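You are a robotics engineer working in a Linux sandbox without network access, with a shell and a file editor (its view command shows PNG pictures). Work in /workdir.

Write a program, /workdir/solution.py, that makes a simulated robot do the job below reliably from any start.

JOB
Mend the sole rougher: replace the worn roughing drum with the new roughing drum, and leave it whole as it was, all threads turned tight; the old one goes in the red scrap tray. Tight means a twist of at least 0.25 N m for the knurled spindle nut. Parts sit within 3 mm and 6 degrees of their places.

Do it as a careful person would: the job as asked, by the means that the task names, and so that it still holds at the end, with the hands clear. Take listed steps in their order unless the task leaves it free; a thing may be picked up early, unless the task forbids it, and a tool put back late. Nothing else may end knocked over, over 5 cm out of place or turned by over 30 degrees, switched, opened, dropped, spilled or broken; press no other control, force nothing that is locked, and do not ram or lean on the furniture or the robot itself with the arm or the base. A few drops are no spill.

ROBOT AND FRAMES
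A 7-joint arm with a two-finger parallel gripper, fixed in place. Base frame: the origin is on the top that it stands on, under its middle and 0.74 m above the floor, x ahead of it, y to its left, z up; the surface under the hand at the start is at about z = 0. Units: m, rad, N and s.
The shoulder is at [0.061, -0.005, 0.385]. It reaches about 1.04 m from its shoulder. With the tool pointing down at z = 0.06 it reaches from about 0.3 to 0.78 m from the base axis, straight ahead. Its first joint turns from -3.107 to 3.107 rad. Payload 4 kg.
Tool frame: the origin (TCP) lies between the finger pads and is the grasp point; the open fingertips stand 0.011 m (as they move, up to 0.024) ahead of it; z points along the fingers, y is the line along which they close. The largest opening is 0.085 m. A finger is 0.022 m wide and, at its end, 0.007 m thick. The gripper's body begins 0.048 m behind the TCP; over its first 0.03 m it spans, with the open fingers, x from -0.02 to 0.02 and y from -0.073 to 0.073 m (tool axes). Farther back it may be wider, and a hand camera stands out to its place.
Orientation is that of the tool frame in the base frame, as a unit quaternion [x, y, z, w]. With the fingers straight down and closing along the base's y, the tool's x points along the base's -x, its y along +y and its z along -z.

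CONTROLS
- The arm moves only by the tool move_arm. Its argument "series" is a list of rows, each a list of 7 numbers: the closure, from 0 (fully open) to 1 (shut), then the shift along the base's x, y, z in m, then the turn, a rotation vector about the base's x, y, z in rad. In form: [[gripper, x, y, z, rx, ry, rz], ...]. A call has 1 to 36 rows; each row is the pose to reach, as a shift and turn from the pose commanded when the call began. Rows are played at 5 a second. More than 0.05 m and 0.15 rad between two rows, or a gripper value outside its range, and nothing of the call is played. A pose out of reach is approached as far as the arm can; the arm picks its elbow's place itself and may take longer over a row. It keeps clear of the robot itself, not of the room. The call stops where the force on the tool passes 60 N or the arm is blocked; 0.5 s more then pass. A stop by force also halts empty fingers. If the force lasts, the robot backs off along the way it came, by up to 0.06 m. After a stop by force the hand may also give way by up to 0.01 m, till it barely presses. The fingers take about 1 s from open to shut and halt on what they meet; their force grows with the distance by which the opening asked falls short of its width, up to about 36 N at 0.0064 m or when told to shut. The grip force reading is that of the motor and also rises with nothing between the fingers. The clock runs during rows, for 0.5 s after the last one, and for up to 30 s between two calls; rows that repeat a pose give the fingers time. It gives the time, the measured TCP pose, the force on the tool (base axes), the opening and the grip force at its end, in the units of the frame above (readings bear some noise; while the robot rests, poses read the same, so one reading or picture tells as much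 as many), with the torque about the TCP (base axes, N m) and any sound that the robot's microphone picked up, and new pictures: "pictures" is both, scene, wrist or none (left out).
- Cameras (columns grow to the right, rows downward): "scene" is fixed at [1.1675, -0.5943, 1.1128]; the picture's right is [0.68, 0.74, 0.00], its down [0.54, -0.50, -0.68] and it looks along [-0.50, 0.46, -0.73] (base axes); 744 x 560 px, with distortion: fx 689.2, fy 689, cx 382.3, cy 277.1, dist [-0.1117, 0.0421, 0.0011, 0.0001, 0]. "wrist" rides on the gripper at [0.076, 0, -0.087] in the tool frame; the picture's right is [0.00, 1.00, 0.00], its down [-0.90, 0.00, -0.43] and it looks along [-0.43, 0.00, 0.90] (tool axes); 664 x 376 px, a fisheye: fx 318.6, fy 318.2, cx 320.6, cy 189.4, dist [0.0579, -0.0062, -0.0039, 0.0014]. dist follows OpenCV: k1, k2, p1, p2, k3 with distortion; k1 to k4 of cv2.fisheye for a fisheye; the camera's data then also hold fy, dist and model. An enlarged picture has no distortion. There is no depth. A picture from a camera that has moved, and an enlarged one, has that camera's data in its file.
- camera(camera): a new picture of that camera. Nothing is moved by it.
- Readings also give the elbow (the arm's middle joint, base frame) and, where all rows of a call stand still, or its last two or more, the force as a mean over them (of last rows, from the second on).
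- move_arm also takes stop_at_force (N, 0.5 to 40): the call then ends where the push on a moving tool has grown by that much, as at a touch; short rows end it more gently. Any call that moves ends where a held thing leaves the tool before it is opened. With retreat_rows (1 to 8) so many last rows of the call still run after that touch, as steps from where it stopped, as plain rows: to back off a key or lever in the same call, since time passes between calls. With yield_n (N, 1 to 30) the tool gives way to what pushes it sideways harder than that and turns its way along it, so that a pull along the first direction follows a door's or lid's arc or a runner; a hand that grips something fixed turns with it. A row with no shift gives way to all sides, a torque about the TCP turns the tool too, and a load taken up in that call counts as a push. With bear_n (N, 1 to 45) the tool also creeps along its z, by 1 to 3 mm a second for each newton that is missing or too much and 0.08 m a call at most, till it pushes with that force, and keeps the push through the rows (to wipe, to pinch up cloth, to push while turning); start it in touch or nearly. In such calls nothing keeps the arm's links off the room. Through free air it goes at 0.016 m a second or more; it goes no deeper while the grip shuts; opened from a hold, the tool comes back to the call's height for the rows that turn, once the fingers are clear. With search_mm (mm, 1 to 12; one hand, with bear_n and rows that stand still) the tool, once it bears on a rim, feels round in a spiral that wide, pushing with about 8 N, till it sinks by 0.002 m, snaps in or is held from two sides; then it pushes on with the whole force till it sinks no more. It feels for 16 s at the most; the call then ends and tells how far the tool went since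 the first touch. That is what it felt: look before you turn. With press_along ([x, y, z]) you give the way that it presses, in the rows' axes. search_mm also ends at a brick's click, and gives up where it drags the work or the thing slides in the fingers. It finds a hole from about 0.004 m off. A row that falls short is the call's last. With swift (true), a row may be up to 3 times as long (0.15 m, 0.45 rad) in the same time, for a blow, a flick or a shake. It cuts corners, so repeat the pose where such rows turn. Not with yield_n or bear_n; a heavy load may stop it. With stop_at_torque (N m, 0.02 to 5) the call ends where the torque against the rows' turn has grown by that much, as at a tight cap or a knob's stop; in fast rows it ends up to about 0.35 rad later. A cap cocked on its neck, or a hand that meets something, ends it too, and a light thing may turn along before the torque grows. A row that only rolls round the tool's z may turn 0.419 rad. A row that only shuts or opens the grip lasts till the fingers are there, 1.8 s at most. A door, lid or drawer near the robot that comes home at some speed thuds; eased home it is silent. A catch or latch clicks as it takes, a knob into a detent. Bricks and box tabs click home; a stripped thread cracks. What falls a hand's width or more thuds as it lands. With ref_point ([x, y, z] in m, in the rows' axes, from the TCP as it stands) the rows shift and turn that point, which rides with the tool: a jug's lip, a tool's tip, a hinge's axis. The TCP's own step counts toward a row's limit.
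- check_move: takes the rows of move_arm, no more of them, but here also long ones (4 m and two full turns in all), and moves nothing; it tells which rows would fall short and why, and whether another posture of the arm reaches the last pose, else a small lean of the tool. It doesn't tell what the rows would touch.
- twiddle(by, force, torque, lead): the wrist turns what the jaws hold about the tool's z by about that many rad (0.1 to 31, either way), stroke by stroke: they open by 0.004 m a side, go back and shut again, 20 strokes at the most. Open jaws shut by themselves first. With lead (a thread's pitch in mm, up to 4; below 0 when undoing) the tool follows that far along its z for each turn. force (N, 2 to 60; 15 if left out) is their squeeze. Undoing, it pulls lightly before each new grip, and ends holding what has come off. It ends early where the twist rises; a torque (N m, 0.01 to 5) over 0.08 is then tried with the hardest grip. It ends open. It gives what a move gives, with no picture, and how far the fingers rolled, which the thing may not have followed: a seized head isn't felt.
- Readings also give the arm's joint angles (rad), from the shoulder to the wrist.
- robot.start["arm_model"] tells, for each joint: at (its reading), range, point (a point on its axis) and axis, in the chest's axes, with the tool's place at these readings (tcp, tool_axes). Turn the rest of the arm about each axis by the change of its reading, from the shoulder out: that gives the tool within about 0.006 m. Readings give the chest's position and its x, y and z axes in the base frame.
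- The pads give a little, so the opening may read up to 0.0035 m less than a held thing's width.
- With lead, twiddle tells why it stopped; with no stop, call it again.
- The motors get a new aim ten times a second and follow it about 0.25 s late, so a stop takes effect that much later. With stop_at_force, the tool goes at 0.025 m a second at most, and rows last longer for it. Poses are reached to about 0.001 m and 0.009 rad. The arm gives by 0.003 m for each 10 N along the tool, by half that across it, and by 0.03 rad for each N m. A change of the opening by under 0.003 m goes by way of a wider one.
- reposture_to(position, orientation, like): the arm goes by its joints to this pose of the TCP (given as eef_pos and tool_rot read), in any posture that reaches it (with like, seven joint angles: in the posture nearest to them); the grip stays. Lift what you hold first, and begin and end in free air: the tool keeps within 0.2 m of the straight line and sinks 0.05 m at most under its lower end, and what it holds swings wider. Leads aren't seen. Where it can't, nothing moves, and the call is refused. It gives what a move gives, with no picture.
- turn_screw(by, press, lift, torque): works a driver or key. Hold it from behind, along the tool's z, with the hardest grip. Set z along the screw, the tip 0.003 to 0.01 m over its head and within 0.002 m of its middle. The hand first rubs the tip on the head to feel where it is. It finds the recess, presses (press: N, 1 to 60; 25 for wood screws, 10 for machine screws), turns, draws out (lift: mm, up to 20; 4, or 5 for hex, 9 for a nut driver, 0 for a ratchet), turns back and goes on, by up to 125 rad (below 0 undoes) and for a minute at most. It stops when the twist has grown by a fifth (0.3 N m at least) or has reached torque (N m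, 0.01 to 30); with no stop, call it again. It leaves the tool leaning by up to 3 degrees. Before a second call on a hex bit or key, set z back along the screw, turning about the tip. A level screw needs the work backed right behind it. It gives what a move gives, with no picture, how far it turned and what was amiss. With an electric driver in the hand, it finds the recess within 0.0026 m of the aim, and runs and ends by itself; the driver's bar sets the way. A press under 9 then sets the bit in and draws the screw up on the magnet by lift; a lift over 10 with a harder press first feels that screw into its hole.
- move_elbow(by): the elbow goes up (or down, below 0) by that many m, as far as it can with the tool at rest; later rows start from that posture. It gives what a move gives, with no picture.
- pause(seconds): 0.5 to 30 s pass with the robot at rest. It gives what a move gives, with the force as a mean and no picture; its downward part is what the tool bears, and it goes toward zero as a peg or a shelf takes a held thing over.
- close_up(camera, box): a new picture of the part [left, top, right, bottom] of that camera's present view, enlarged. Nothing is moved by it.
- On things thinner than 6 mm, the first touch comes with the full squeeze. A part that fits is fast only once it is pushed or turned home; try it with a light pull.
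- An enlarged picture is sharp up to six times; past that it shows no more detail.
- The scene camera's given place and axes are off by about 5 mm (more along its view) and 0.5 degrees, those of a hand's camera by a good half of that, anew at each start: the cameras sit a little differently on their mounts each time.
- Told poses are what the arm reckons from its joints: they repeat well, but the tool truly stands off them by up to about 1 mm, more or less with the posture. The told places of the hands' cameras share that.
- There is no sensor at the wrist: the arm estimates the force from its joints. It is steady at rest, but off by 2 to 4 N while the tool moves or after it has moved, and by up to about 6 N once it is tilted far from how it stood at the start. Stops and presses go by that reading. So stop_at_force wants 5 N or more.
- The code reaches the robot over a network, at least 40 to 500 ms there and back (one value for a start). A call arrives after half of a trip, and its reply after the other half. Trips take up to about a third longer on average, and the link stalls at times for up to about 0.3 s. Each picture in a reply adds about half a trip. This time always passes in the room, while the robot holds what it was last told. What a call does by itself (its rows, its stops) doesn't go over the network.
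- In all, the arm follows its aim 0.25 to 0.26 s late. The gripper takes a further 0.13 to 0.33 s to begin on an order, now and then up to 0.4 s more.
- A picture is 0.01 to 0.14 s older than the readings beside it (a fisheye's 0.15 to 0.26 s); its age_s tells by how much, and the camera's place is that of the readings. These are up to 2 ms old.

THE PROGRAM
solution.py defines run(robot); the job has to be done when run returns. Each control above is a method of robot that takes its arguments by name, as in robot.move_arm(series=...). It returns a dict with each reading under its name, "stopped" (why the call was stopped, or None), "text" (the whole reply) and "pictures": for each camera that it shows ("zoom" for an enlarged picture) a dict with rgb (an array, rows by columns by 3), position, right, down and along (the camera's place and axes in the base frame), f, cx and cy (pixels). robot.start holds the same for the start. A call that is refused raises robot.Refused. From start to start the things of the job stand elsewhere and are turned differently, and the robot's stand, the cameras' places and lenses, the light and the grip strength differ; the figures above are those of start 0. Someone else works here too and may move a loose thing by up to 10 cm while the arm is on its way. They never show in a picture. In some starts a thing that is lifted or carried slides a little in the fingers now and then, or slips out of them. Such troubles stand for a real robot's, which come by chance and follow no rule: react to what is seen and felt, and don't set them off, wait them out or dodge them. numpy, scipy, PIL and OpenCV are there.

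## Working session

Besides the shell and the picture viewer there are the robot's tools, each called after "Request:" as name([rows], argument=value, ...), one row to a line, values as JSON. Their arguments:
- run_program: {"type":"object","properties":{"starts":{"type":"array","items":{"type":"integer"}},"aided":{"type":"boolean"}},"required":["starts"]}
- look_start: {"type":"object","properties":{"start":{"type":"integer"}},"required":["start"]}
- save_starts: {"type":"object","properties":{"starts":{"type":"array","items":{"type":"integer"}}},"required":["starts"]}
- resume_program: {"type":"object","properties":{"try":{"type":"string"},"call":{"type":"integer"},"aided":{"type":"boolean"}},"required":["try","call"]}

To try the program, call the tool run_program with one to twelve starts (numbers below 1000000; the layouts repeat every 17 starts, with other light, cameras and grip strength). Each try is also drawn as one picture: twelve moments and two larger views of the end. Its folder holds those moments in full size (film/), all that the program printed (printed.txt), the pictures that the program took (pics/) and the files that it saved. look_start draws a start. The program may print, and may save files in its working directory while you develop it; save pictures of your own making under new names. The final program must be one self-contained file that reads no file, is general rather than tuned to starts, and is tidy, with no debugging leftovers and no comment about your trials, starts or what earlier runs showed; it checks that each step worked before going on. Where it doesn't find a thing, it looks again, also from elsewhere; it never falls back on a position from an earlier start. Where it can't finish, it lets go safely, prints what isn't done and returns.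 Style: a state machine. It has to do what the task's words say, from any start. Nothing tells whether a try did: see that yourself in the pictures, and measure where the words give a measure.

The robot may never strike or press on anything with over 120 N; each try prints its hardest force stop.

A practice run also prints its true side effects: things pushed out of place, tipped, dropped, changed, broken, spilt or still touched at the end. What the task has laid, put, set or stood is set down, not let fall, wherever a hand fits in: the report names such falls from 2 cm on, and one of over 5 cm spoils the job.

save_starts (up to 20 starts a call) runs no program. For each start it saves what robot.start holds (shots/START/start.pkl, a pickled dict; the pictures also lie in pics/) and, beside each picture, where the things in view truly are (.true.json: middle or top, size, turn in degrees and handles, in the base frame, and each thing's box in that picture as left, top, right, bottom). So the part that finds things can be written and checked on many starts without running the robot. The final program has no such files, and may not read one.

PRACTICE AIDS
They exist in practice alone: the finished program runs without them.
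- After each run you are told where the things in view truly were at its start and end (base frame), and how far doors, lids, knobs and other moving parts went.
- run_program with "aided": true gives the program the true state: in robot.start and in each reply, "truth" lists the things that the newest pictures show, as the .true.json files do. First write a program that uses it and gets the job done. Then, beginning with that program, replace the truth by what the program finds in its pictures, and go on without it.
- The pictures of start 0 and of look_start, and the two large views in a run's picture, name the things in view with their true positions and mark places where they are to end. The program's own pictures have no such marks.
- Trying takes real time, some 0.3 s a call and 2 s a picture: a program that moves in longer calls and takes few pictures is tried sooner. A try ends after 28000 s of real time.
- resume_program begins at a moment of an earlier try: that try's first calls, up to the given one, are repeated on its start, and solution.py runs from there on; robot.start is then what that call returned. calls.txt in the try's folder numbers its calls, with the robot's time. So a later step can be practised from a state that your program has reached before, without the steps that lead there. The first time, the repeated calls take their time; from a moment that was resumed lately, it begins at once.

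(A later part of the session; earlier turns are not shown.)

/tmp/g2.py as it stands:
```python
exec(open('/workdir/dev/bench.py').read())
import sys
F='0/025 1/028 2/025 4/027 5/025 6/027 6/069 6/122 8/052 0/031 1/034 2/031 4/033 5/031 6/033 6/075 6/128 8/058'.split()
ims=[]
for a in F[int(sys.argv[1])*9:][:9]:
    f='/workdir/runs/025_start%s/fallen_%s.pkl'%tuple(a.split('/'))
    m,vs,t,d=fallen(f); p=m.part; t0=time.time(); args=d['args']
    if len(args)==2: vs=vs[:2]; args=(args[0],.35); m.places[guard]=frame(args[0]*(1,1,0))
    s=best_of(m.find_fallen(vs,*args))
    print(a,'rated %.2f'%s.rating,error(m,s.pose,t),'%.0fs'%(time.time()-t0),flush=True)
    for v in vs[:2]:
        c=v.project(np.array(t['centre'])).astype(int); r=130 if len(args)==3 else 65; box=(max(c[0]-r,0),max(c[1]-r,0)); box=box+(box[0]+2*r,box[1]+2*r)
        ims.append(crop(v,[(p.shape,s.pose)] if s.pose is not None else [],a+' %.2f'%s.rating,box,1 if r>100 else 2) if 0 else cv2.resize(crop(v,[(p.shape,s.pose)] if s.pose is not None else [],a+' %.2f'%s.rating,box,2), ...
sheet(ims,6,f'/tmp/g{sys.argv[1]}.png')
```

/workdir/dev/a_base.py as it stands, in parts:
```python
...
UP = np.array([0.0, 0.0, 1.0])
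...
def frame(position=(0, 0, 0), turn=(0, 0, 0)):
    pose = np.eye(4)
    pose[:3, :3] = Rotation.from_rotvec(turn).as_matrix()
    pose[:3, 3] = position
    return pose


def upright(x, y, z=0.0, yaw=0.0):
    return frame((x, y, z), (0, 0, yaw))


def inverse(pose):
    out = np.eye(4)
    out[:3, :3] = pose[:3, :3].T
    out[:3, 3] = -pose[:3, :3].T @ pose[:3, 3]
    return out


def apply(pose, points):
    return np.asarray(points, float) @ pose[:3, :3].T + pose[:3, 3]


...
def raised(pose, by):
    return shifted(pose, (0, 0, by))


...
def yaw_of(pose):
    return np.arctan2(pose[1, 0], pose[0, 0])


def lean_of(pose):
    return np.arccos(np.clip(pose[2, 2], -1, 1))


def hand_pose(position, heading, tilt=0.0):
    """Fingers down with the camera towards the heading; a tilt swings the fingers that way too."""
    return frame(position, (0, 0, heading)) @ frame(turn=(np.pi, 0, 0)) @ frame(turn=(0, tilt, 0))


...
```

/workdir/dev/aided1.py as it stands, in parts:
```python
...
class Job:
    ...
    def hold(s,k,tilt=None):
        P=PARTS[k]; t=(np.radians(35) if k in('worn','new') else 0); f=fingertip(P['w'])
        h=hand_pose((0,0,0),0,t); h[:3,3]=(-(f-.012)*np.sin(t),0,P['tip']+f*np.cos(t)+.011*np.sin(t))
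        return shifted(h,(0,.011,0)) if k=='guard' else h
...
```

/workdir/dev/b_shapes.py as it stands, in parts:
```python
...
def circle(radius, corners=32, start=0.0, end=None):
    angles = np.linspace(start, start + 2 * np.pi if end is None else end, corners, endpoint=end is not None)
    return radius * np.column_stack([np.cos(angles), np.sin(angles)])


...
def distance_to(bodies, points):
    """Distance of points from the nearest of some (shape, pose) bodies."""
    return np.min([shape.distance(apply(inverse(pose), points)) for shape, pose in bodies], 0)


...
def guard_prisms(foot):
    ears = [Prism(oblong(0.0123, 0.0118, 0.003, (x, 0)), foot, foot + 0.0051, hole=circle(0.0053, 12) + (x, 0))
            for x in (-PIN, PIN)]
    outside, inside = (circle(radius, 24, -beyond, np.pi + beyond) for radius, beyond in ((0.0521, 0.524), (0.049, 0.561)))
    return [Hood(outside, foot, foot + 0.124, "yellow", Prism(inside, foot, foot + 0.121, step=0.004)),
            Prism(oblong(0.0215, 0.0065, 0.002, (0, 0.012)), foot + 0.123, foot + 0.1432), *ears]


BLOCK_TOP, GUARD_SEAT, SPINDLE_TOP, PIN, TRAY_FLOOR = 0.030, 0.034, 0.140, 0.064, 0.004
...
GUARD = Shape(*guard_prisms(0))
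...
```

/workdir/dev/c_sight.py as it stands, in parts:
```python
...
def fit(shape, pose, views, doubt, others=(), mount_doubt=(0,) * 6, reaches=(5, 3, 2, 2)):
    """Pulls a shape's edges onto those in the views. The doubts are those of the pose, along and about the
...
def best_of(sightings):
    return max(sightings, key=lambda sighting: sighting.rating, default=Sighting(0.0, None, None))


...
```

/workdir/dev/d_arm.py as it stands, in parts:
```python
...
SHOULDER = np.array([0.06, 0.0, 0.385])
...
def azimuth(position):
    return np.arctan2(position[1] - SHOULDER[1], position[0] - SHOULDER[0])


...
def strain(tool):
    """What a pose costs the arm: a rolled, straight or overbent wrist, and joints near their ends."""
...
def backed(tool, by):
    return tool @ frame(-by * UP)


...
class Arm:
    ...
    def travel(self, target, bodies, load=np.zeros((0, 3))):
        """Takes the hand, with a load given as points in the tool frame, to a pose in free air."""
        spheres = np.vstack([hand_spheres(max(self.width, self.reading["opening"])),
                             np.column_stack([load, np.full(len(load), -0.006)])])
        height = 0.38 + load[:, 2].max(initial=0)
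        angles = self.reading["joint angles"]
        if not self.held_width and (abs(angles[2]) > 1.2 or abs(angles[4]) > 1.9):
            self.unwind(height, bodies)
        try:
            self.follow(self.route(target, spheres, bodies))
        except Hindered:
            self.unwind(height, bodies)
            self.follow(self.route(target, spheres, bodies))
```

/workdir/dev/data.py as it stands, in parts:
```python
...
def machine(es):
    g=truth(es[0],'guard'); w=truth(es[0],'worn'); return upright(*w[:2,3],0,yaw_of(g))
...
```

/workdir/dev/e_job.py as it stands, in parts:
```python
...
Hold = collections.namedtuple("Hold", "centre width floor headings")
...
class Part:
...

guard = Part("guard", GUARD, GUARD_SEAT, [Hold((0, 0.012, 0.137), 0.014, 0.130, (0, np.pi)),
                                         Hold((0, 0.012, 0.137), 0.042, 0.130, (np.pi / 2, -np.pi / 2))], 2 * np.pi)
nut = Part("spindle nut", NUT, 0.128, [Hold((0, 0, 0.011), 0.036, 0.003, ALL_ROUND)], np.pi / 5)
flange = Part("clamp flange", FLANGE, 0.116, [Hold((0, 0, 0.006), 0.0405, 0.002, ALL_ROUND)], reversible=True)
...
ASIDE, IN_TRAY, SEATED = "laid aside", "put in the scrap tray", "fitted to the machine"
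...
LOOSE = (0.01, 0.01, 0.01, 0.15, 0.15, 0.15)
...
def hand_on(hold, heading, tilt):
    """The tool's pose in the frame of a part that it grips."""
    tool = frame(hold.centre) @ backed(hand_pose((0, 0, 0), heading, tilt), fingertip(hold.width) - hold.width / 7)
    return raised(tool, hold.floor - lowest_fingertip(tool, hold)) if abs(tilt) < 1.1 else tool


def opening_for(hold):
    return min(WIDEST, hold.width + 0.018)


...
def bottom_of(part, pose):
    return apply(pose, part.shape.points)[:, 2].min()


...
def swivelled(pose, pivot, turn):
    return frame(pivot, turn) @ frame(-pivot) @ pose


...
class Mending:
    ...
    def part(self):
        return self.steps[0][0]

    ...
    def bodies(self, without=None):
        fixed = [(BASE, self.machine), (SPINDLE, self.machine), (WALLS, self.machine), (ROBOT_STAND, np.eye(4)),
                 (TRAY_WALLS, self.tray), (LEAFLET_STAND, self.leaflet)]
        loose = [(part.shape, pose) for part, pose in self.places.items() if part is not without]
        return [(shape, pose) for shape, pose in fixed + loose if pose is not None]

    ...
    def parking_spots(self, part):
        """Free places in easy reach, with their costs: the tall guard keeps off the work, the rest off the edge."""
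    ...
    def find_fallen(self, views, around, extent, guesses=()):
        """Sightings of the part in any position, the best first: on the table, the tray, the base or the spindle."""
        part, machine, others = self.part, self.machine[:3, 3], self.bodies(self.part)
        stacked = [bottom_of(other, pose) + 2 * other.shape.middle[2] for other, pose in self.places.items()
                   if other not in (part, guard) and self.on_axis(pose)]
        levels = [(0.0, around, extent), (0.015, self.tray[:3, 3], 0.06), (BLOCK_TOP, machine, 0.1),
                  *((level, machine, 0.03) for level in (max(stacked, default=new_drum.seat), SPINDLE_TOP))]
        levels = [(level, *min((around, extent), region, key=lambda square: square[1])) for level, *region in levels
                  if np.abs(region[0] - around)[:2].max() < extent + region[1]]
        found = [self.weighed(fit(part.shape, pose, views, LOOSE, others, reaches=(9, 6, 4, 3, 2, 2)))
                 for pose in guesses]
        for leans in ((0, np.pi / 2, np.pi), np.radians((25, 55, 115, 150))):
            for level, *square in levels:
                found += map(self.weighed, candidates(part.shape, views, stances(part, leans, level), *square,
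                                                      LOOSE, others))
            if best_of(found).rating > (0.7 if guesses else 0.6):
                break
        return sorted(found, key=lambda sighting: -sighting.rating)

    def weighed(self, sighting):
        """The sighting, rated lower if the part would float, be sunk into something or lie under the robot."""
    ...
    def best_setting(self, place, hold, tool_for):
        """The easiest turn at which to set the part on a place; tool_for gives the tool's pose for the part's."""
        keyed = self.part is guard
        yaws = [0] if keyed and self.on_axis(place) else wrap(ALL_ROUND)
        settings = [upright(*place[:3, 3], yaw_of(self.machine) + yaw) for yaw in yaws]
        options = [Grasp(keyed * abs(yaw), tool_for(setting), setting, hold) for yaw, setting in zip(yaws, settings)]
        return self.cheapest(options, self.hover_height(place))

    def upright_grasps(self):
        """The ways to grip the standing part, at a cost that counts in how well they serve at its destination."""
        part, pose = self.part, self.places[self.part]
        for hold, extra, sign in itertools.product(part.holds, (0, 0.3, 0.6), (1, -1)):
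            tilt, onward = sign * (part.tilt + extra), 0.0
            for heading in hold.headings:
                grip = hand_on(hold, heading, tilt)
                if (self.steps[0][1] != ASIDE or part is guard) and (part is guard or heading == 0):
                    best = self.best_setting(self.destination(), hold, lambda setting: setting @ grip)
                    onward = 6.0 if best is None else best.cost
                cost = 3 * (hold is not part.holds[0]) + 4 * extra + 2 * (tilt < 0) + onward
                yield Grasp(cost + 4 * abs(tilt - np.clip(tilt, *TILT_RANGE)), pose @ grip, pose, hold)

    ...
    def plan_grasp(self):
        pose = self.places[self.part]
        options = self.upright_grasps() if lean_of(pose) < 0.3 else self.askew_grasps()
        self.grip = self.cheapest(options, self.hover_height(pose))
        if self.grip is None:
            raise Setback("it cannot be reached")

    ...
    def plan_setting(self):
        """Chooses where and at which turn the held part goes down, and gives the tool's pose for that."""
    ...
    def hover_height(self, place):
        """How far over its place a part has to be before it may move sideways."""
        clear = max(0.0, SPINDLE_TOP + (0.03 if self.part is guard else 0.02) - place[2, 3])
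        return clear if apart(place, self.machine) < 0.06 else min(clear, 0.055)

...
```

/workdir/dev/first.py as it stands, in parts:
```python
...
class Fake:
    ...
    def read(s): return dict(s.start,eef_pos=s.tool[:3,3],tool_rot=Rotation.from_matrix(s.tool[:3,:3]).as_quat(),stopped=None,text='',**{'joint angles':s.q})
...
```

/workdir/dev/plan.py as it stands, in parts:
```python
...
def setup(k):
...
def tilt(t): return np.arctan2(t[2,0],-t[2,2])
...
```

View /tmp/g1.png

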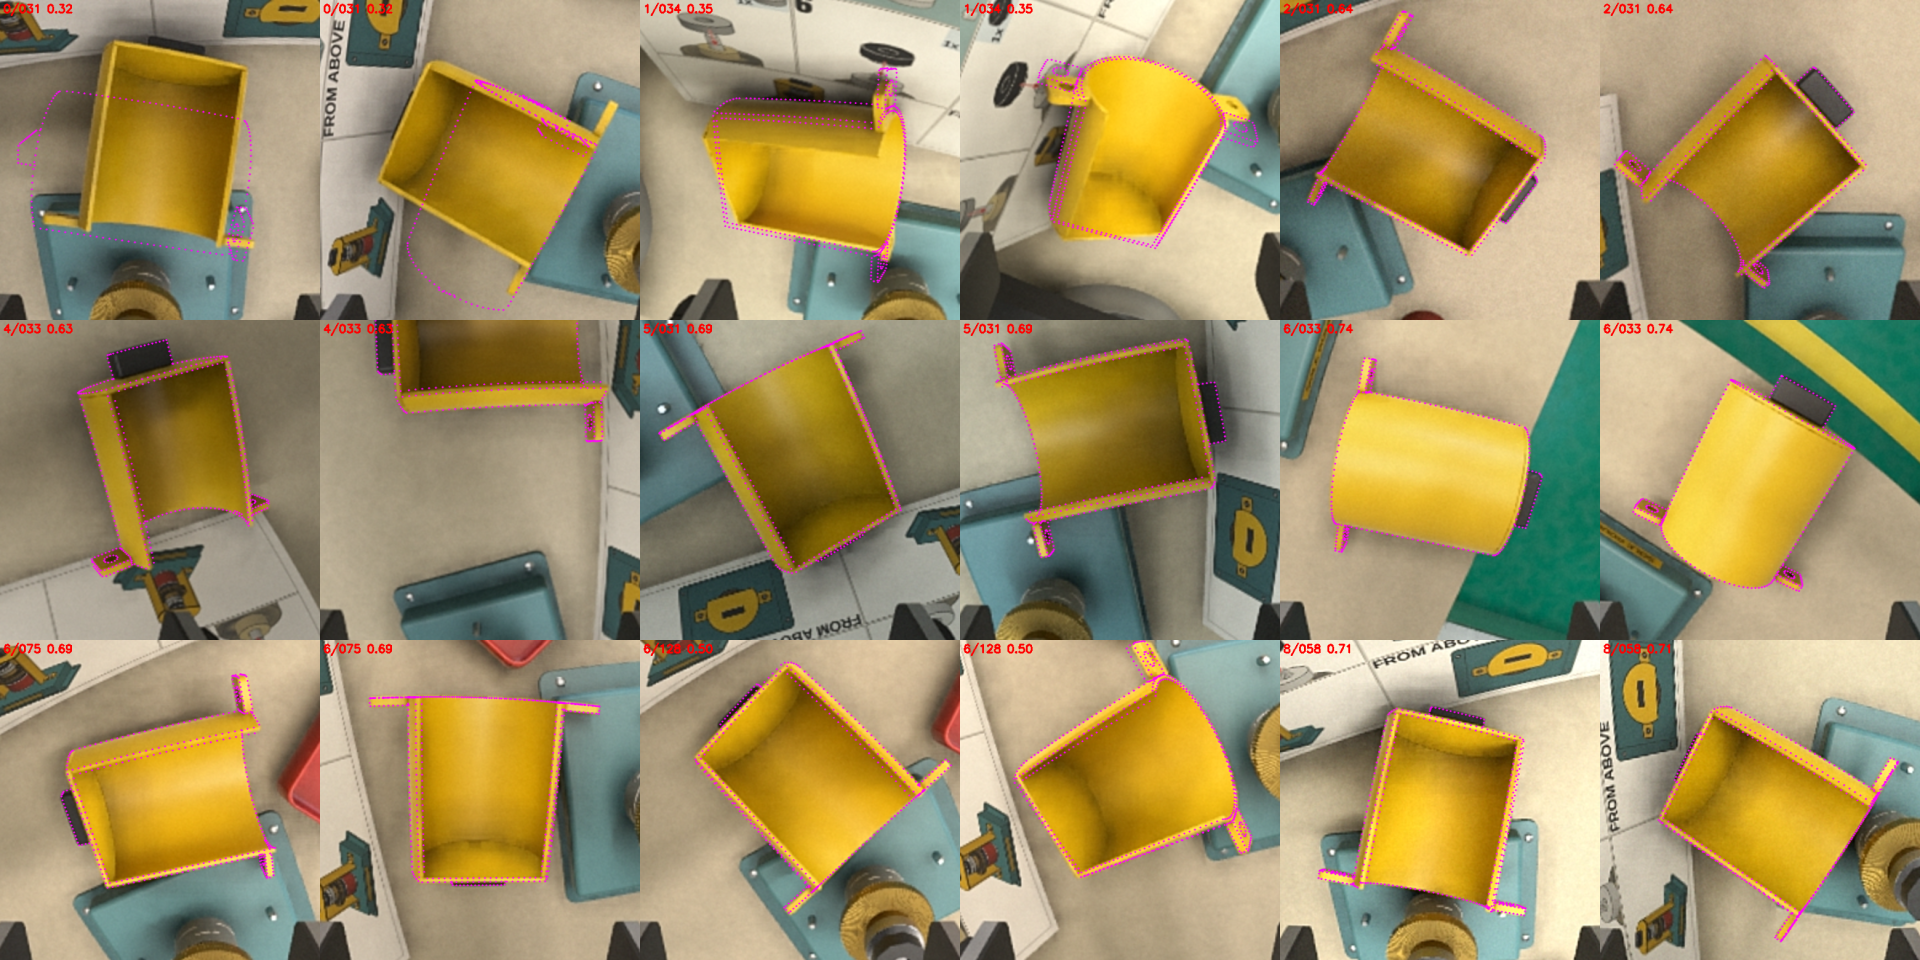

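```bash
cd /workdir && cp -r dev dev_bak6 && python3 - <<'E'
import re
p='dev/b_shapes.py'; s=open(p).read()
s=s.replace('''    outside, inside = (circle(radius, 24, -beyond, np.pi + beyond) for radius, beyond in ((0.0521, 0.524), (0.049, 0.561)))
''','''    outside, inside = circle(0.0521, 24, -0.524, np.pi + 0.524), circle(0.049, 24, -0.561, np.pi + 0.561)
''')
open(p,'w').write(s)
p='dev/d_arm.py'; s=open(p).read()
s=s.replace("(abs(angles[2]) > 1.2 or abs(angles[4]) > 1.9)","(abs(angles[2]) > 1.2 or angles[3] < 0 or abs(angles[4]) > 1.9)")
open(p,'w').write(s)
p='dev/e_job.py'; s=open(p).read()
s=s.replace('''guard = Part("guard", GUARD, GUARD_SEAT, [Hold((0, 0.012, 0.137), 0.014, 0.130, (0, np.pi)),
                                         Hold((0, 0.012, 0.137), 0.042, 0.130, (np.pi / 2, -np.pi / 2))], 2 * np.pi)
''','''HANDLE = [Hold((0, 0.012, 0.137), 0.014, 0.130, (0, np.pi)),
          Hold((0, 0.012, 0.137), 0.042, 0.130, (np.pi / 2, -np.pi / 2))]
SIDE_WALLS = [Hold((0.051 * side, -0.003, 0.075), 0.004, 0.067, np.array([0.5, -0.5]) * np.pi - 0.28 * side)
              for side in (1, -1)]
guard = Part("guard", GUARD, GUARD_SEAT, HANDLE + SIDE_WALLS, 2 * np.pi)
''')
s=s.replace('''def opening_for(hold):''','''def admits(hold, heading, tilt):
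    """The guard's side walls can be pinched only through its open front."""
    return hold.centre[0] == 0 or hand_pose((0, 0, 0), heading, tilt)[1, 2] > 0.68


def opening_for(hold):''')
s=s.replace('''            for heading in hold.headings:
                grip = hand_on(hold, heading, tilt)
''','''            for heading in (heading for heading in hold.headings if admits(hold, heading, tilt)):
                grip = hand_on(hold, heading, tilt)
''')
s=s.replace('''            for heading in hold.headings:
                tool = pose @ hand_on(hold, heading, tilt)
''','''            for heading in (heading for heading in hold.headings if admits(hold, heading, tilt)):
                tool = pose @ hand_on(hold, heading, tilt)
''')
s=s.replace('''        found = [self.weighed(fit(part.shape, pose, views, LOOSE, others, reaches=(9, 6, 4, 3, 2, 2)))
                 for pose in guesses]
''','''        found = [self.refit(pose, views) for pose in guesses]
''')
s=s.replace('''            if best_of(found).rating > (0.7 if guesses else 0.6):
                break
        return sorted(found, key=lambda sighting: -sighting.rating)
''','''            found.sort(key=lambda sighting: -sighting.rating)
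            if part is guard:
                found[:4] = (self.polished(sighting, views) for sighting in found[:4])
            if best_of(found).rating > (0.7 if guesses else 0.6):
                break
        return sorted(found, key=lambda sighting: -sighting.rating)

    def refit(self, pose, views):
        return self.weighed(fit(self.part.shape, pose, views, LOOSE, self.bodies(self.part), reaches=(9, 6, 4, 3, 2, 2)))

    def polished(self, sighting, views):
        """Fits a part again from poses turned a little every way, for as long as that makes it fit better."""
        middle, turns = apply(sighting.pose, self.part.shape.middle), 0.25 * sighting.pose[:3, :3].T
        best = best_of(self.refit(swivelled(sighting.pose, middle, turn), views) for turn in (*turns, *-turns))
        return self.polished(best, views) if best.rating > sighting.rating + 0.01 else best_of([best, sighting])
''')
open(p,'w').write(s)
E
./build.sh; cat dev/data.py | head -40; cat dev/plan.py
(OMP_NUM_THREADS=1 python3 /tmp/g2.py 1 > /tmp/g1.txt 2>&1 &) ; ls runs/041_start508 runs/041_start506 runs/025_start0 | head -100
```

```text
import json,glob,os,pickle,time
src=''.join(open(f'/workdir/dev/{n}.py').read() for n in ('a_base','b_shapes','c_sight','d_arm','e_job'))
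exec(compile(src,'core','exec'))
np.set_printoptions(precision=2,suppress=True,linewidth=200)
NAMES={'guard':'spindle guard','nut':'knurled spindle nut','flange':'clamp flange','brush':'brass brush','spacer':'spindle spacer','worn':'worn roughing drum','new':'new roughing drum'}
SH={'guard':GUARD,'nut':NUT,'flange':FLANGE,'brush':BRUSH,'spacer':SPACER,'worn':WORN_DRUM,'new':NEW_DRUM}
ONE=np.ones(3)
def loadpic(path):
    d=json.load(open(path.replace('.png','.json'))); d['rgb']=cv2.imread(path)[:,:,::-1].copy()
    if 'model' not in d or d['model'] is None: d['model']='radial'; d['dist']=[0]*5; d['fy']=d['f']
    return d
def entries(run):
    L=json.load(open(run+'/log.json')); files=sorted(glob.glob(run+'/pics/*.png')); out=[]; i=0
    for l in L:
        for c in l['cams']:
            f=files[i]; i+=1
            out.append(dict(l,cam=f.split('_')[-1][:-4],file=f))
    return out
def view(e):
    p=loadpic(e['file'])
    return View(p,ONE) if e['cam']=='scene' else View(p,ONE,np.array(e['tool']),e['w'])
def truth(e,k):
    for t in e['truth'] or []:
        if t['name']==NAMES[k]:
            p=upright(*t['centre'][:2],t['centre'][2]-t['size'][2]/2,np.radians(t['yaw']))
            return p@frame((0,-0.013,0)) if k=='guard' else p
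def machine(es):
    g=truth(es[0],'guard'); w=truth(es[0],'worn'); return upright(*w[:2,3],0,yaw_of(g))
def draw(v,bodies,scale=2,mask=True):
    im=cv2.resize(np.ascontiguousarray(v.lens['rgb'][:,:,::-1]),None,fx=scale,fy=scale,interpolation=cv2.INTER_CUBIC)
    if mask:
        for c in cv2.findContours((v.open<.5).astype(np.uint8),cv2.RETR_LIST,cv2.CHAIN_APPROX_NONE)[0]: cv2.polylines(im,[c*scale],True,(255,255,0),1)
    for s,p in bodies:
        P=apply(p,s.edges_facing(apply(inverse(p),v.pose[:3,3]))[:,0]); P=P[~hidden_by(bodies,v.pose[:3,3],P)]
        for u in v.project(P):
            if np.abs(u).max()<5000: cv2.circle(im,tuple(np.round(((u+.5)*scale-.5)*8).astype(int)),8,(255,0,255),-1,cv2.LINE_AA,3)
    return im
def sheet(ims,cols,path):
    h=max(i.shape[0] for i in ims); w=max(i.shape[1] for i in ims); o=np.zeros((h*((len(ims)-1)//cols+1),w*cols,3),np.uint8)
    for k,i in enumerate(ims): o[k//cols*h:k//cols*h+i.shape[0],k%cols*w:k%cols*w+i.shape[1]]=i
exec(open('/workdir/dev/data.py').read())
import sys
class R: start=dict(eef_pos=[.4,0,.4],tool_rot=[0,1,0,0],opening=.085)
def setup(k):
    e,sc,wr=shot(k)
    m=Mending(R); g=truth(e,'guard'); m.machine=upright(*g[:2,3],0,yaw_of(g)); m.tray=other(e,'tray')
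    L=other(e,'leaflet'); m.leaflet=L
    m.places={p:raised(m.machine,p.seat) for p in [worn_drum,*STACK]}; m.places[new_drum]=truth(e,'new')
    x, y = np.meshgrid(np.arange(-0.45, 0.45, 0.01), np.arange(-0.32, 0.2, 0.01))
    cells = apply(m.machine, np.column_stack([x.ravel(), y.ravel(), np.zeros(x.size)]))
    bare=(distance_to(m.bodies()+[(TRAY,m.tray)],cells+.003*UP)>0.005)&(y.ravel()>-.245)
    bare=np.pad(bare.reshape(x.shape),1).astype(np.uint8)
    m.spots,m.room=cells,0.01*cv2.distanceTransform(bare,cv2.DIST_L2,5)[1:-1,1:-1].ravel()
    def go(target):
        load=np.zeros((0,3)) if m.held is None else apply(m.held,m.part.shape.points[::5])
        sp=np.vstack([hand_spheres(m.arm.width),np.pad(load,((0,0),(0,1)))])
        m.arm.reading={'joint angles':joints_for(m.arm.aim)}
        try: n=len(m.arm.route(target,sp,ON_TABLE+m.bodies()))
        except Hindered: n='NOWAY'
        m.arm.aim=target; return n
    return m,go
def tilt(t): return np.arctan2(t[2,0],-t[2,2])
if __name__=='__main__':
  for k in map(int,sys.argv[1:]):
    m,go=setup(k); print('==',k,m.machine[:2,3],'tray',m.tray[:2,3],'drum',m.places[new_drum][:2,3])
    m.arm.aim=hand_pose(m.machine[:3,3]+.38*UP,azimuth(m.machine[:3,3]))
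    while m.steps:
        t=time.time()
        try:
            m.plan_grasp(); g=m.grip; m.arm.width=opening_for(g.hold)
            n1=go(backed(g.tool,.12)); m.held=inverse(g.tool)@g.pose; del m.places[m.part]
            m.arm.aim=raised(g.tool,m.hover_height(g.pose))
            tool=m.plan_setting(); n2=go(raised(tool,m.hover_height(m.setting)))
        except Setback as e: print('   FAIL',m.part.name,e); break
        if m.goal==ASIDE: print('     ',m.part.name,'room %.3f reach %.2f strain %.2f'%(m.room_at(m.setting[None,:3,3],m.part)[0],np.linalg.norm(m.setting[:2,3]-SHOULDER[:2]),strain(tool)))
        bad=m.goal!=m.steps[0][1] or 'NOWAY' in (n1,n2)
        if bad or 'drum' in m.part.name or g.cost>2.5 or strain(tool)>1.2: print('  ',m.part.name,m.goal,'BAD' if bad else '','cost %.2f tilt %.2f'%(g.cost,tilt(g.tool)),joints_for(g.tool)[[1,3,5,6]],'->',joints_for(tool)[[1,3,5,6]],n1,n2,'%.1fs'%(time.time()-t))
        m.places[m.part]=m.setting; m.held=None; m.arm.aim=backed(tool,.07); m.steps.pop(0)
runs/025_start0:
calls.txt
fallen_025.pkl
fallen_031.pkl
fallen_036.pkl
fallen_042.pkl
fallen_047.pkl
fallen_053.pkl
fallen_058.pkl
fallen_064.pkl
fallen_070.pkl
fallen_076.pkl
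fallen_081.pkl
fallen_087.pkl
fallen_101.pkl
fallen_107.pkl
fallen_114.pkl
fallen_120.pkl
fallen_125.pkl
fallen_131.pkl
fallen_138.pkl
fallen_144.pkl
fallen_149.pkl
fallen_155.pkl
fallen_160.pkl
fallen_166.pkl
fallen_171.pkl
fallen_177.pkl
fallen_182.pkl
fallen_188.pkl
film
film.png
gains.json
log.json
pics
printed.txt
sight_091.pkl
sight_093.pkl
solution.py
trace.txt

runs/041_start506:
calls.txt
film
film.png
pics
printed.txt
solution.py

runs/041_start508:
calls.txt
film
film.png
pics
printed.txt
solution.py
```

```bash
cd /workdir && cat > /tmp/gp.py <<'E'
import sys
args=sys.argv[1:]; sys.argv=sys.argv[:1]
exec(open('/workdir/dev/plan.py').read().split("if __name__")[0])
rng=np.random.default_rng(int(args[0]))
for k in map(int,args[1:]):
  for rep in range(3):
    m,go=setup(k); m.steps=[(guard,ASIDE)]
    others=m.bodies(guard)
    while True:
        lean=rng.choice([np.pi/2,1.87]); yaw=rng.uniform(-1.3,1.3); roll=rng.normal()*.2
        pose=m.machine@upright(rng.uniform(-.08,.08),rng.uniform(.1,.2),0,yaw)@frame(turn=(-lean,0,0))@upright(0,0,0,roll)@frame(-GUARD.middle)
        pose=raised(pose,-bottom_of(guard,pose))
        g=distance_to(others,apply(pose,GUARD.points)).min()
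        if 0<g<(.004 if lean>1.6 else .03): break
    m.places[guard]=pose; t=time.time()
    m.arm.aim=hand_pose(m.machine[:3,3]+.38*UP,azimuth(m.machine[:3,3]))
    try:
        m.plan_grasp(); g=m.grip; m.arm.width=opening_for(g.hold)
        n1=go(backed(g.tool,.12)); m.held=inverse(g.tool)@g.pose; del m.places[m.part]
        m.arm.aim=raised(g.tool,.055); gi=inverse(m.held)
        tool=m.plan_setting(); n2=go(raised(tool,m.hover_height(m.setting)))
        print(k,'lean %.2f yaw %.2f'%(lean,yaw),'hold',[h is g.hold for h in guard.holds].index(True),'cost %.1f'%g.cost,'gtilt %.2f'%tilt(gi),'set tilt %.2f lean %.2f'%(tilt(tool),lean_of(tool@m.held)),'strain %.2f %.2f'%(strain(g.tool),strain(tool)),n1,n2,'%.0fs'%(time.time()-t),flush=True)
    except Setback as e: print(k,'lean %.2f yaw %.2f'%(lean,yaw),'FAIL',e,flush=True)
E
OMP_NUM_THREADS=1 python3 /tmp/gp.py 0 $(seq 0 16); cat /tmp/g1.txt
```

```text
0 lean 1.57 yaw -0.20 hold 3 cost 2.0 gtilt 1.10 set tilt 1.10 lean 0.00 strain 0.10 1.33 14 25 1s
0 lean 1.87 yaw -0.95 hold 2 cost 3.6 gtilt 1.20 set tilt 1.20 lean 0.00 strain 0.01 1.03 9 26 1s
0 lean 1.57 yaw 1.01 hold 1 cost 1.1 gtilt 1.00 set tilt 1.00 lean 0.00 strain 0.07 1.20 24 28 1s
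Still running in the background as job /tmp/bash_jobs.1000/20343b73391a (pid 13632).
```

```bash
cd /workdir && kill -- -$(cat /tmp/bash_jobs.1000/20343b73391a/pid); cat /tmp/g1.txt; sed -n 40,80p dev/data.py; python3 - <<'E'
exec(open('/workdir/dev/plan.py').read().split("if __name__")[0])
for k in range(17):
    m,go=setup(k); I=inverse(m.machine)
    f=lambda p: None if p is None else (I@p)[:2,3]
    print(k,m.machine[:2,3],'%.0f'%np.degrees(yaw_of(m.machine)),'leaflet',f(m.leaflet),None if m.leaflet is None else '%.0f'%np.degrees(yaw_of(I@m.leaflet)),'tray',f(m.tray),'drum',f(m.places[new_drum]),'robot',f(np.eye(4)))
E
```

```text
0/031 rated 0.68 (array([ 0.5 , -0.37,  0.52]), np.float64(-0.177627142159281)) 20s
1/034 rated 0.63 (array([1.56, 0.95, 0.24]), np.float64(-0.17430125204820968)) 55s
2/031 rated 0.64 (array([ 0.37, -0.22, -0.15]), np.float64(0.7752699119519662)) 29s
4/033 rated 0.63 (array([-0.89, -0.81, -0.88]), np.float64(0.46065452157223774)) 31s
5/031 rated 0.69 (array([ 0.68, -0.13, -0.13]), np.float64(0.4609554439891639)) 33s
6/033 rated 0.74 (array([0.2 , 0.14, 0.08]), np.float64(0.46865511476160293)) 12s
6/075 rated 0.69 (array([0.79, 0.01, 0.06]), np.float64(0.19411003779646308)) 25s
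6/128 rated 0.71 (array([ 0.47, -0.26,  0.56]), np.float64(0.033648350974900154)) 21s
8/058 rated 0.71 (array([-1.48, -1.03,  0.31]), np.float64(0.14808416108991196)) 33s
    for k,i in enumerate(ims): o[k//cols*h:k//cols*h+i.shape[0],k%cols*w:k%cols*w+i.shape[1]]=i
    cv2.imwrite(path,o)
RUNS=[r for r in sorted(glob.glob('/workdir/runs/009_*')+glob.glob('/workdir/runs/010_*'))]
def ortho(v,pose,z,hx,hy,res,grid=.01):
    a=np.arange(-hx,hx,res); b=np.arange(hy,-hy,-res); A,B=np.meshgrid(a,b)
    im=cv2.remap(np.ascontiguousarray(v.lens['rgb'][:,:,::-1]),v.project(apply(pose,np.stack([A,B,A*0+z],-1))).astype(np.float32),None,cv2.INTER_CUBIC)
    for x in np.arange(-int(hx/grid),int(hx/grid)+1)*grid:
        for y in np.arange(-int(hy/grid),int(hy/grid)+1)*grid:
            cv2.circle(im,(int(round((x+hx)/res)),int(round((hy-y)/res))),2 if abs(x/.05-round(x/.05))<1e-6 and abs(y/.05-round(y/.05))<1e-6 else 1,(255,0,255),-1)
    return im
def shot(k):
    st=pickle.load(open(f'/workdir/shots/{k}/start.pkl','rb'))
    tr=[]
    for c in ('scene','wrist'):
        d=json.load(open(f'/workdir/shots/{k}/pics/000_{c}.true.json')); tr+=d if isinstance(d,list) else d['things']
    tool=frame(st['eef_pos'],Rotation.from_quat(st['tool_rot']).as_rotvec())
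    return dict(truth=tr),View(st['pictures']['scene'],ONE),View(st['pictures']['wrist'],ONE,tool,st['opening'])
def other(e,name):
    for t in e['truth'] or []:
        if name in t['name']: return upright(*t.get('top',t.get('centre'))[:2],0,np.radians(t['yaw']))
def calibrate(es):
    m=machine(es); sv=[view(e) for e in es if e['tag']=='survey']
    s=fit(MACHINE,m,sv,[.003,.003,.0003,0,0,.05],[],[.003]*3+[.006]*3,(10,8,6,4,3,2,2)); return s
def cview(e,mount):
    p=loadpic(e['file'])
    return View(p,ONE) if e['cam']=='scene' else View(p,ONE,np.array(e['tool']),e['w'],mount)
def coord(f,p,steps):
    p=list(p)
    for st in steps:
        for k in range(len(p)):
            xs=np.array([-2,-1,0,1,2])*st; ys=[]
            for x in xs: q=list(p); q[k]+=x; ys.append(f(q))
            a,b,c=np.polyfit(xs,ys,2); p[k]+=float(np.clip(-b/2/a,-2*st,2*st)) if a<0 else xs[np.argmax(ys)]
    return p
def sup(v,s,p,o=()):
    pts,n,f,m=v.match(s,p,o,2,np.eye(4)); miss=((v.project(apply(p,pts))-f)*n).sum(1); return np.minimum(2.5*m,1)*np.exp(-miss**2)

def gains_of(run):
    f=run+'/gains.json'
    if not os.path.exists(f):
        es=entries(run); m=Mending.__new__(Mending); m.machine=machine(es); m.tray=m.leaflet=None; m.places={guard:raised(m.machine,.034)}
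0 [ 0.47 -0.  ] 0 leaflet None None tray [0.25 0.06] drum [ 0.16 -0.11] robot [-0.47  0.  ]
1 [ 0.37 -0.  ] 0 leaflet [-0.01  0.21] 2 tray [ 0.37 -0.08] drum [ 0.14 -0.13] robot [-0.37  0.  ]
2 [ 0.37 -0.06] 0 leaflet None None tray [ 0.27 -0.01] drum [ 0.1  -0.13] robot [-0.37  0.06]
3 [0.53 0.  ] 180 leaflet [0.06 0.28] 15 tray [0.2 0. ] drum [ 0.1  -0.14] robot [0.53 0.01]
4 [ 0.48 -0.14] 180 leaflet None None tray [0.24 0.09] drum [ 0.15 -0.16] robot [ 0.48 -0.14]
5 [ 0.   -0.53] 90 leaflet [-0.12  0.24] -9 tray [ 0.2 -0. ] drum [ 0.13 -0.2 ] robot [0.53 0.01]
6 [ 0.42 -0.21] 0 leaflet [0.08 0.33] -3 tray [0.2  0.08] drum [ 0.14 -0.16] robot [-0.42  0.21]
7 [ 0.42 -0.06] 0 leaflet None None tray [0.23 0.02] drum [-0.04  0.12] robot [-0.42  0.06]
8 [ 0.37 -0.06] 0 leaflet [-0.03  0.25] 10 tray [ 0.32 -0.05] drum [ 0.12 -0.13] robot [-0.37  0.06]
9 [ 0.37 -0.06] 0 leaflet [0.09 0.22] 6 tray [ 0.21 -0.12] drum [ 0.02 -0.12] robot [-0.37  0.06]
10 [0.32 0.14] 0 leaflet [-0.14  0.24] -18 tray [0.28 0.06] drum [ 0.3  -0.15] robot [-0.32 -0.14]
11 [ 0.42 -0.15] 0 leaflet None None tray [ 0.18 -0.05] drum [ 0.39 -0.04] robot [-0.42  0.15]
12 [0.32 0.14] 0 leaflet [-0.08  0.21] -6 tray [ 0.22 -0.02] drum [ 0.22 -0.17] robot [-0.32 -0.14]
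13 [ 0.42 -0.21] 0 leaflet [0.03 0.24] -13 tray [ 0.28 -0.  ] drum [ 0.17 -0.19] robot [-0.42  0.21]
14 [ 0.47 -0.15] 0 leaflet [0.1  0.33] -1 tray [0.22 0.04] drum [ 0.17 -0.18] robot [-0.47  0.15]
15 [ 0.45 -0.16] 135 leaflet [-0.03  0.24] -8 tray [ 0.18 -0.07] drum [ 0.02 -0.11] robot [0.43 0.21]
16 [ 0.42 -0.06] 0 leaflet [-0.02  0.28] -6 tray [0.27 0.03] drum [ 0.27 -0.1 ] robot [-0.42  0.06]
```

```bash
cd /workdir && python3 - <<'E'
s=open('/tmp/gp.py').read()
s=s.replace("    while True:\n","    for _ in range(400):\n").replace("yaw=rng.uniform(-1.3,1.3)","yaw=rng.uniform(-1.6,1.6)").replace("rng.uniform(-.08,.08),rng.uniform(.1,.2)","rng.uniform(-.15,.15),rng.uniform(.08,.2)").replace("else .03): break\n","else .03): break\n    else: continue\n")
open('/tmp/gp.py','w').write(s)
E
(OMP_NUM_THREADS=1 timeout 400 python3 /tmp/g2.py 0 > /tmp/g0.txt 2>&1 &) ; OMP_NUM_THREADS=1 timeout 150 python3 /tmp/gp.py 0 $(seq 0 16); cat /tmp/g0.txt
```

```text
0 lean 1.57 yaw -0.25 hold 3 cost 1.8 gtilt 1.00 set tilt 1.00 lean 0.00 strain 0.08 1.06 NOWAY 23 1s
0 lean 1.87 yaw 0.59 hold 2 cost 1.9 gtilt 1.10 set tilt 1.10 lean 0.00 strain 0.01 1.02 20 34 1s
0 lean 1.87 yaw -1.17 hold 2 cost 4.1 gtilt 1.30 set tilt 1.30 lean 0.00 strain 0.00 1.25 8 29 1s
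2 lean 1.57 yaw 1.27 hold 3 cost 7.2 gtilt 1.50 set tilt 1.30 lean 0.20 strain 0.77 0.37 27 23 0s
2 lean 1.57 yaw -0.97 hold 3 cost 0.7 gtilt 0.80 set tilt 0.80 lean 0.00 strain 0.02 0.34 11 25 0s
2 lean 1.57 yaw 0.96 hold 1 cost 3.2 gtilt 1.20 set tilt 1.20 lean 0.00 strain 0.10 0.34 24 30 1s
3 lean 1.87 yaw 0.99 hold 3 cost 9.1 gtilt 1.70 set tilt 1.30 lean 0.40 strain 0.05 0.37 9 21 0s
3 lean 1.87 yaw -1.00 hold 1 cost 1.7 gtilt 1.10 set tilt 1.10 lean 0.00 strain 0.02 0.34 24 37 1s
3 lean 1.87 yaw 1.16 hold 3 cost 4.3 gtilt 1.30 set tilt 1.30 lean 0.00 strain 0.00 0.37 8 28 0s
4 lean 1.57 yaw 1.59 hold 2 cost 3.0 gtilt 1.20 set tilt 1.20 lean 0.00 strain 0.04 0.97 9 24 0s
4 lean 1.57 yaw -0.23 hold 3 cost 8.1 gtilt 1.60 set tilt 1.30 lean 0.30 strain 0.20 0.35 13 14 0s
4 lean 1.57 yaw 0.19 hold 2 cost 2.9 gtilt 1.20 set tilt 1.20 lean 0.00 strain 0.07 0.97 11 24 0s
5 lean 1.57 yaw -0.32 hold 3 cost 5.1 gtilt 1.30 set tilt 1.30 lean 0.00 strain 0.17 0.34 16 21 0s
5 lean 1.87 yaw 0.83 hold 3 cost 10.0 gtilt 1.70 set tilt 1.30 lean 0.40 strain 0.05 0.34 8 22 1s
6 lean 1.57 yaw -0.31 hold 3 cost 20.3 gtilt -2.30 set tilt -1.30 lean 1.00 strain 0.64 0.03 14 NOWAY 0s
6 lean 1.57 yaw -0.27 hold 3 cost 5.5 gtilt -1.10 set tilt -1.10 lean 0.00 strain 0.37 0.06 14 24 0s
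6 lean 1.87 yaw 1.41 FAIL there is no place to put it
7 lean 1.87 yaw -1.18 hold 2 cost 1.5 gtilt 1.10 set tilt 1.10 lean 0.00 strain 0.01 0.34 9 23 0s
7 lean 1.87 yaw 1.51 hold 3 cost 4.6 gtilt 1.20 set tilt 1.20 lean 0.00 strain 0.65 0.91 29 42 1s
7 lean 1.57 yaw 0.42 hold 3 cost 0.9 gtilt 1.00 set tilt 1.00 lean 0.00 strain 0.02 0.37 19 28 0s
8 lean 1.87 yaw 0.95 hold 3 cost 5.6 gtilt 1.40 set tilt 1.30 lean 0.10 strain 0.09 1.28 25 32 0s
8 lean 1.87 yaw -0.76 hold 2 cost 5.7 gtilt 1.40 set tilt 1.30 lean 0.10 strain 0.00 0.37 11 28 0s
8 lean 1.87 yaw -0.87 hold 2 cost 3.0 gtilt 1.20 set tilt 1.20 lean 0.00 strain 0.02 0.37 11 23 0s
10 lean 1.57 yaw -0.15 hold 3 cost 7.4 gtilt 1.50 set tilt 1.30 lean 0.20 strain 0.14 0.37 9 21 0s
10 lean 1.57 yaw 1.02 hold 2 cost 10.5 gtilt -1.50 set tilt -1.30 lean 0.20 strain 0.20 0.04 12 27 1s
10 lean 1.87 yaw 0.40 hold 3 cost 14.8 gtilt -1.90 set tilt -1.30 lean 0.60 strain 0.26 0.02 15 21 1s
11 lean 1.57 yaw -0.44 hold 2 cost 1.7 gtilt 1.10 set tilt 1.10 lean 0.00 strain 0.03 0.34 14 22 0s
11 lean 1.57 yaw -1.43 hold 1 cost 0.7 gtilt 1.00 set tilt 1.00 lean 0.00 strain 0.00 0.35 10 19 0s
11 lean 1.87 yaw -0.37 hold 3 cost 2.5 gtilt 1.10 set tilt 1.10 lean 0.00 strain 0.11 0.74 16 22 0s
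13 lean 1.87 yaw -0.92 FAIL there is no place to put it
13 lean 1.87 yaw 1.32 hold 2 cost 12.2 gtilt 1.80 set tilt 1.30 lean 0.50 strain 1.10 1.27 25 39 1s
13 lean 1.87 yaw 1.30 FAIL there is no place to put it
14 lean 1.57 yaw 0.11 hold 3 cost 3.9 gtilt 1.20 set tilt 1.20 lean 0.00 strain 0.13 1.15 21 38 1s
14 lean 1.57 yaw 0.53 FAIL there is no place to put it
14 lean 1.57 yaw -1.34 hold 1 cost 0.6 gtilt 0.80 set tilt 0.80 lean 0.00 strain 0.03 1.38 9 20 0s
15 lean 1.87 yaw -0.81 hold 2 cost 7.5 gtilt 1.50 set tilt 1.30 lean 0.20 strain 0.23 0.44 26 21 0s
15 lean 1.57 yaw -0.36 hold 2 cost 4.9 gtilt 1.30 set tilt 1.30 lean 0.00 strain 0.22 0.37 22 21 0s
15 lean 1.87 yaw 0.10 hold 3 cost 8.5 gtilt 1.60 set tilt 1.30 lean 0.30 strain 0.10 0.36 17 24 0s
16 lean 1.87 yaw 1.46 hold 3 cost 6.6 gtilt 1.30 set tilt 1.30 lean 0.00 strain 0.84 0.96 28 37 1s
16 lean 1.87 yaw -0.68 hold 2 cost 4.6 gtilt 1.20 set tilt 1.20 lean 0.00 strain 0.05 0.36 15 28 0s
16 lean 1.57 yaw 0.14 hold 3 cost 3.6 gtilt 1.20 set tilt 1.20 lean 0.00 strain 0.15 1.13 19 26 0s
0/025 rated 0.63 (array([ 0.31, -0.61, -0.42]), np.float64(-0.08451649153261087)) 24s
```

```bash
cd /workdir && cat > /tmp/gq.py <<'E'
exec(open('/workdir/dev/plan.py').read().split("if __name__")[0])
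for k in (6,13,14,0,10,3):
    m,go=setup(k); m.steps=[(guard,ASIDE)]; del m.places[guard]; m.goal=ASIDE
    spots=list(m.parking_spots(guard))
    print(k,[(np.round((inverse(m.machine)@s)[:2,3],2).tolist(),round(float(np.linalg.norm(s[:2,3]-SHOULDER[:2])),2),round(float(c),1)) for s,c in spots])
    for hi,h in ((2,0.075),(2,.095)):
        hold=guard.holds[hi]._replace(centre=(guard.holds[hi].centre[0],-.003,h),floor=h-.008)
        for sg in (1,-1):
            row=[]
            for t in (0.8,1.0,1.2,1.3,1.4,1.5,1.6,1.7):
                grip=hand_on(hold,hold.headings[sg<0],sg*t)
                b=[m.best_setting(s,hold,lambda st:st@grip) for s,c in spots]
                b=[x.cost+c for x,(s,c) in zip(b,spots) if x is not None]
                row.append('%.1f:%d/%.1f'%(sg*t,len(b),min(b,default=99)))
            print('   ',h,row,flush=True)
E
OMP_NUM_THREADS=1 timeout 200 python3 /tmp/gq.py; cat /tmp/g0.txt
```

```text
6 [([-0.25, -0.15], 0.37, -1.0), ([-0.21, -0.15], 0.39, -1.0), ([-0.17, -0.15], 0.4, -1.0), ([-0.29, -0.15], 0.36, -0.9), ([-0.33, -0.15], 0.36, -0.8), ([-0.2, -0.11], 0.35, -0.8), ([-0.24, -0.11], 0.34, -0.7), ([-0.28, -0.11], 0.32, -0.6), ([-0.37, -0.16], 0.37, -0.6), ([-0.13, -0.16], 0.43, -0.6)]
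0/025 rated 0.63 (array([ 0.31, -0.61, -0.42]), np.float64(-0.08451649153261087)) 24s
Traceback (most recent call last):
  File "/tmp/gq.py", line 11, in <module>
    grip=hand_on(hold,hold.headings[sg<0],sg*t)
  File "core", line 792, in hand_on
  File "core", line 79, in hand_pose
  File "core", line 27, in frame
  File "scipy/spatial/transform/_rotation.pyx", line 1275, in scipy.spatial.transform._rotation.Rotation.from_rotvec
ValueError: setting an array element with a sequence. The requested array has an inhomogeneous shape after 1 dimensions. The detected shape was (3,) + inhomogeneous part.
```

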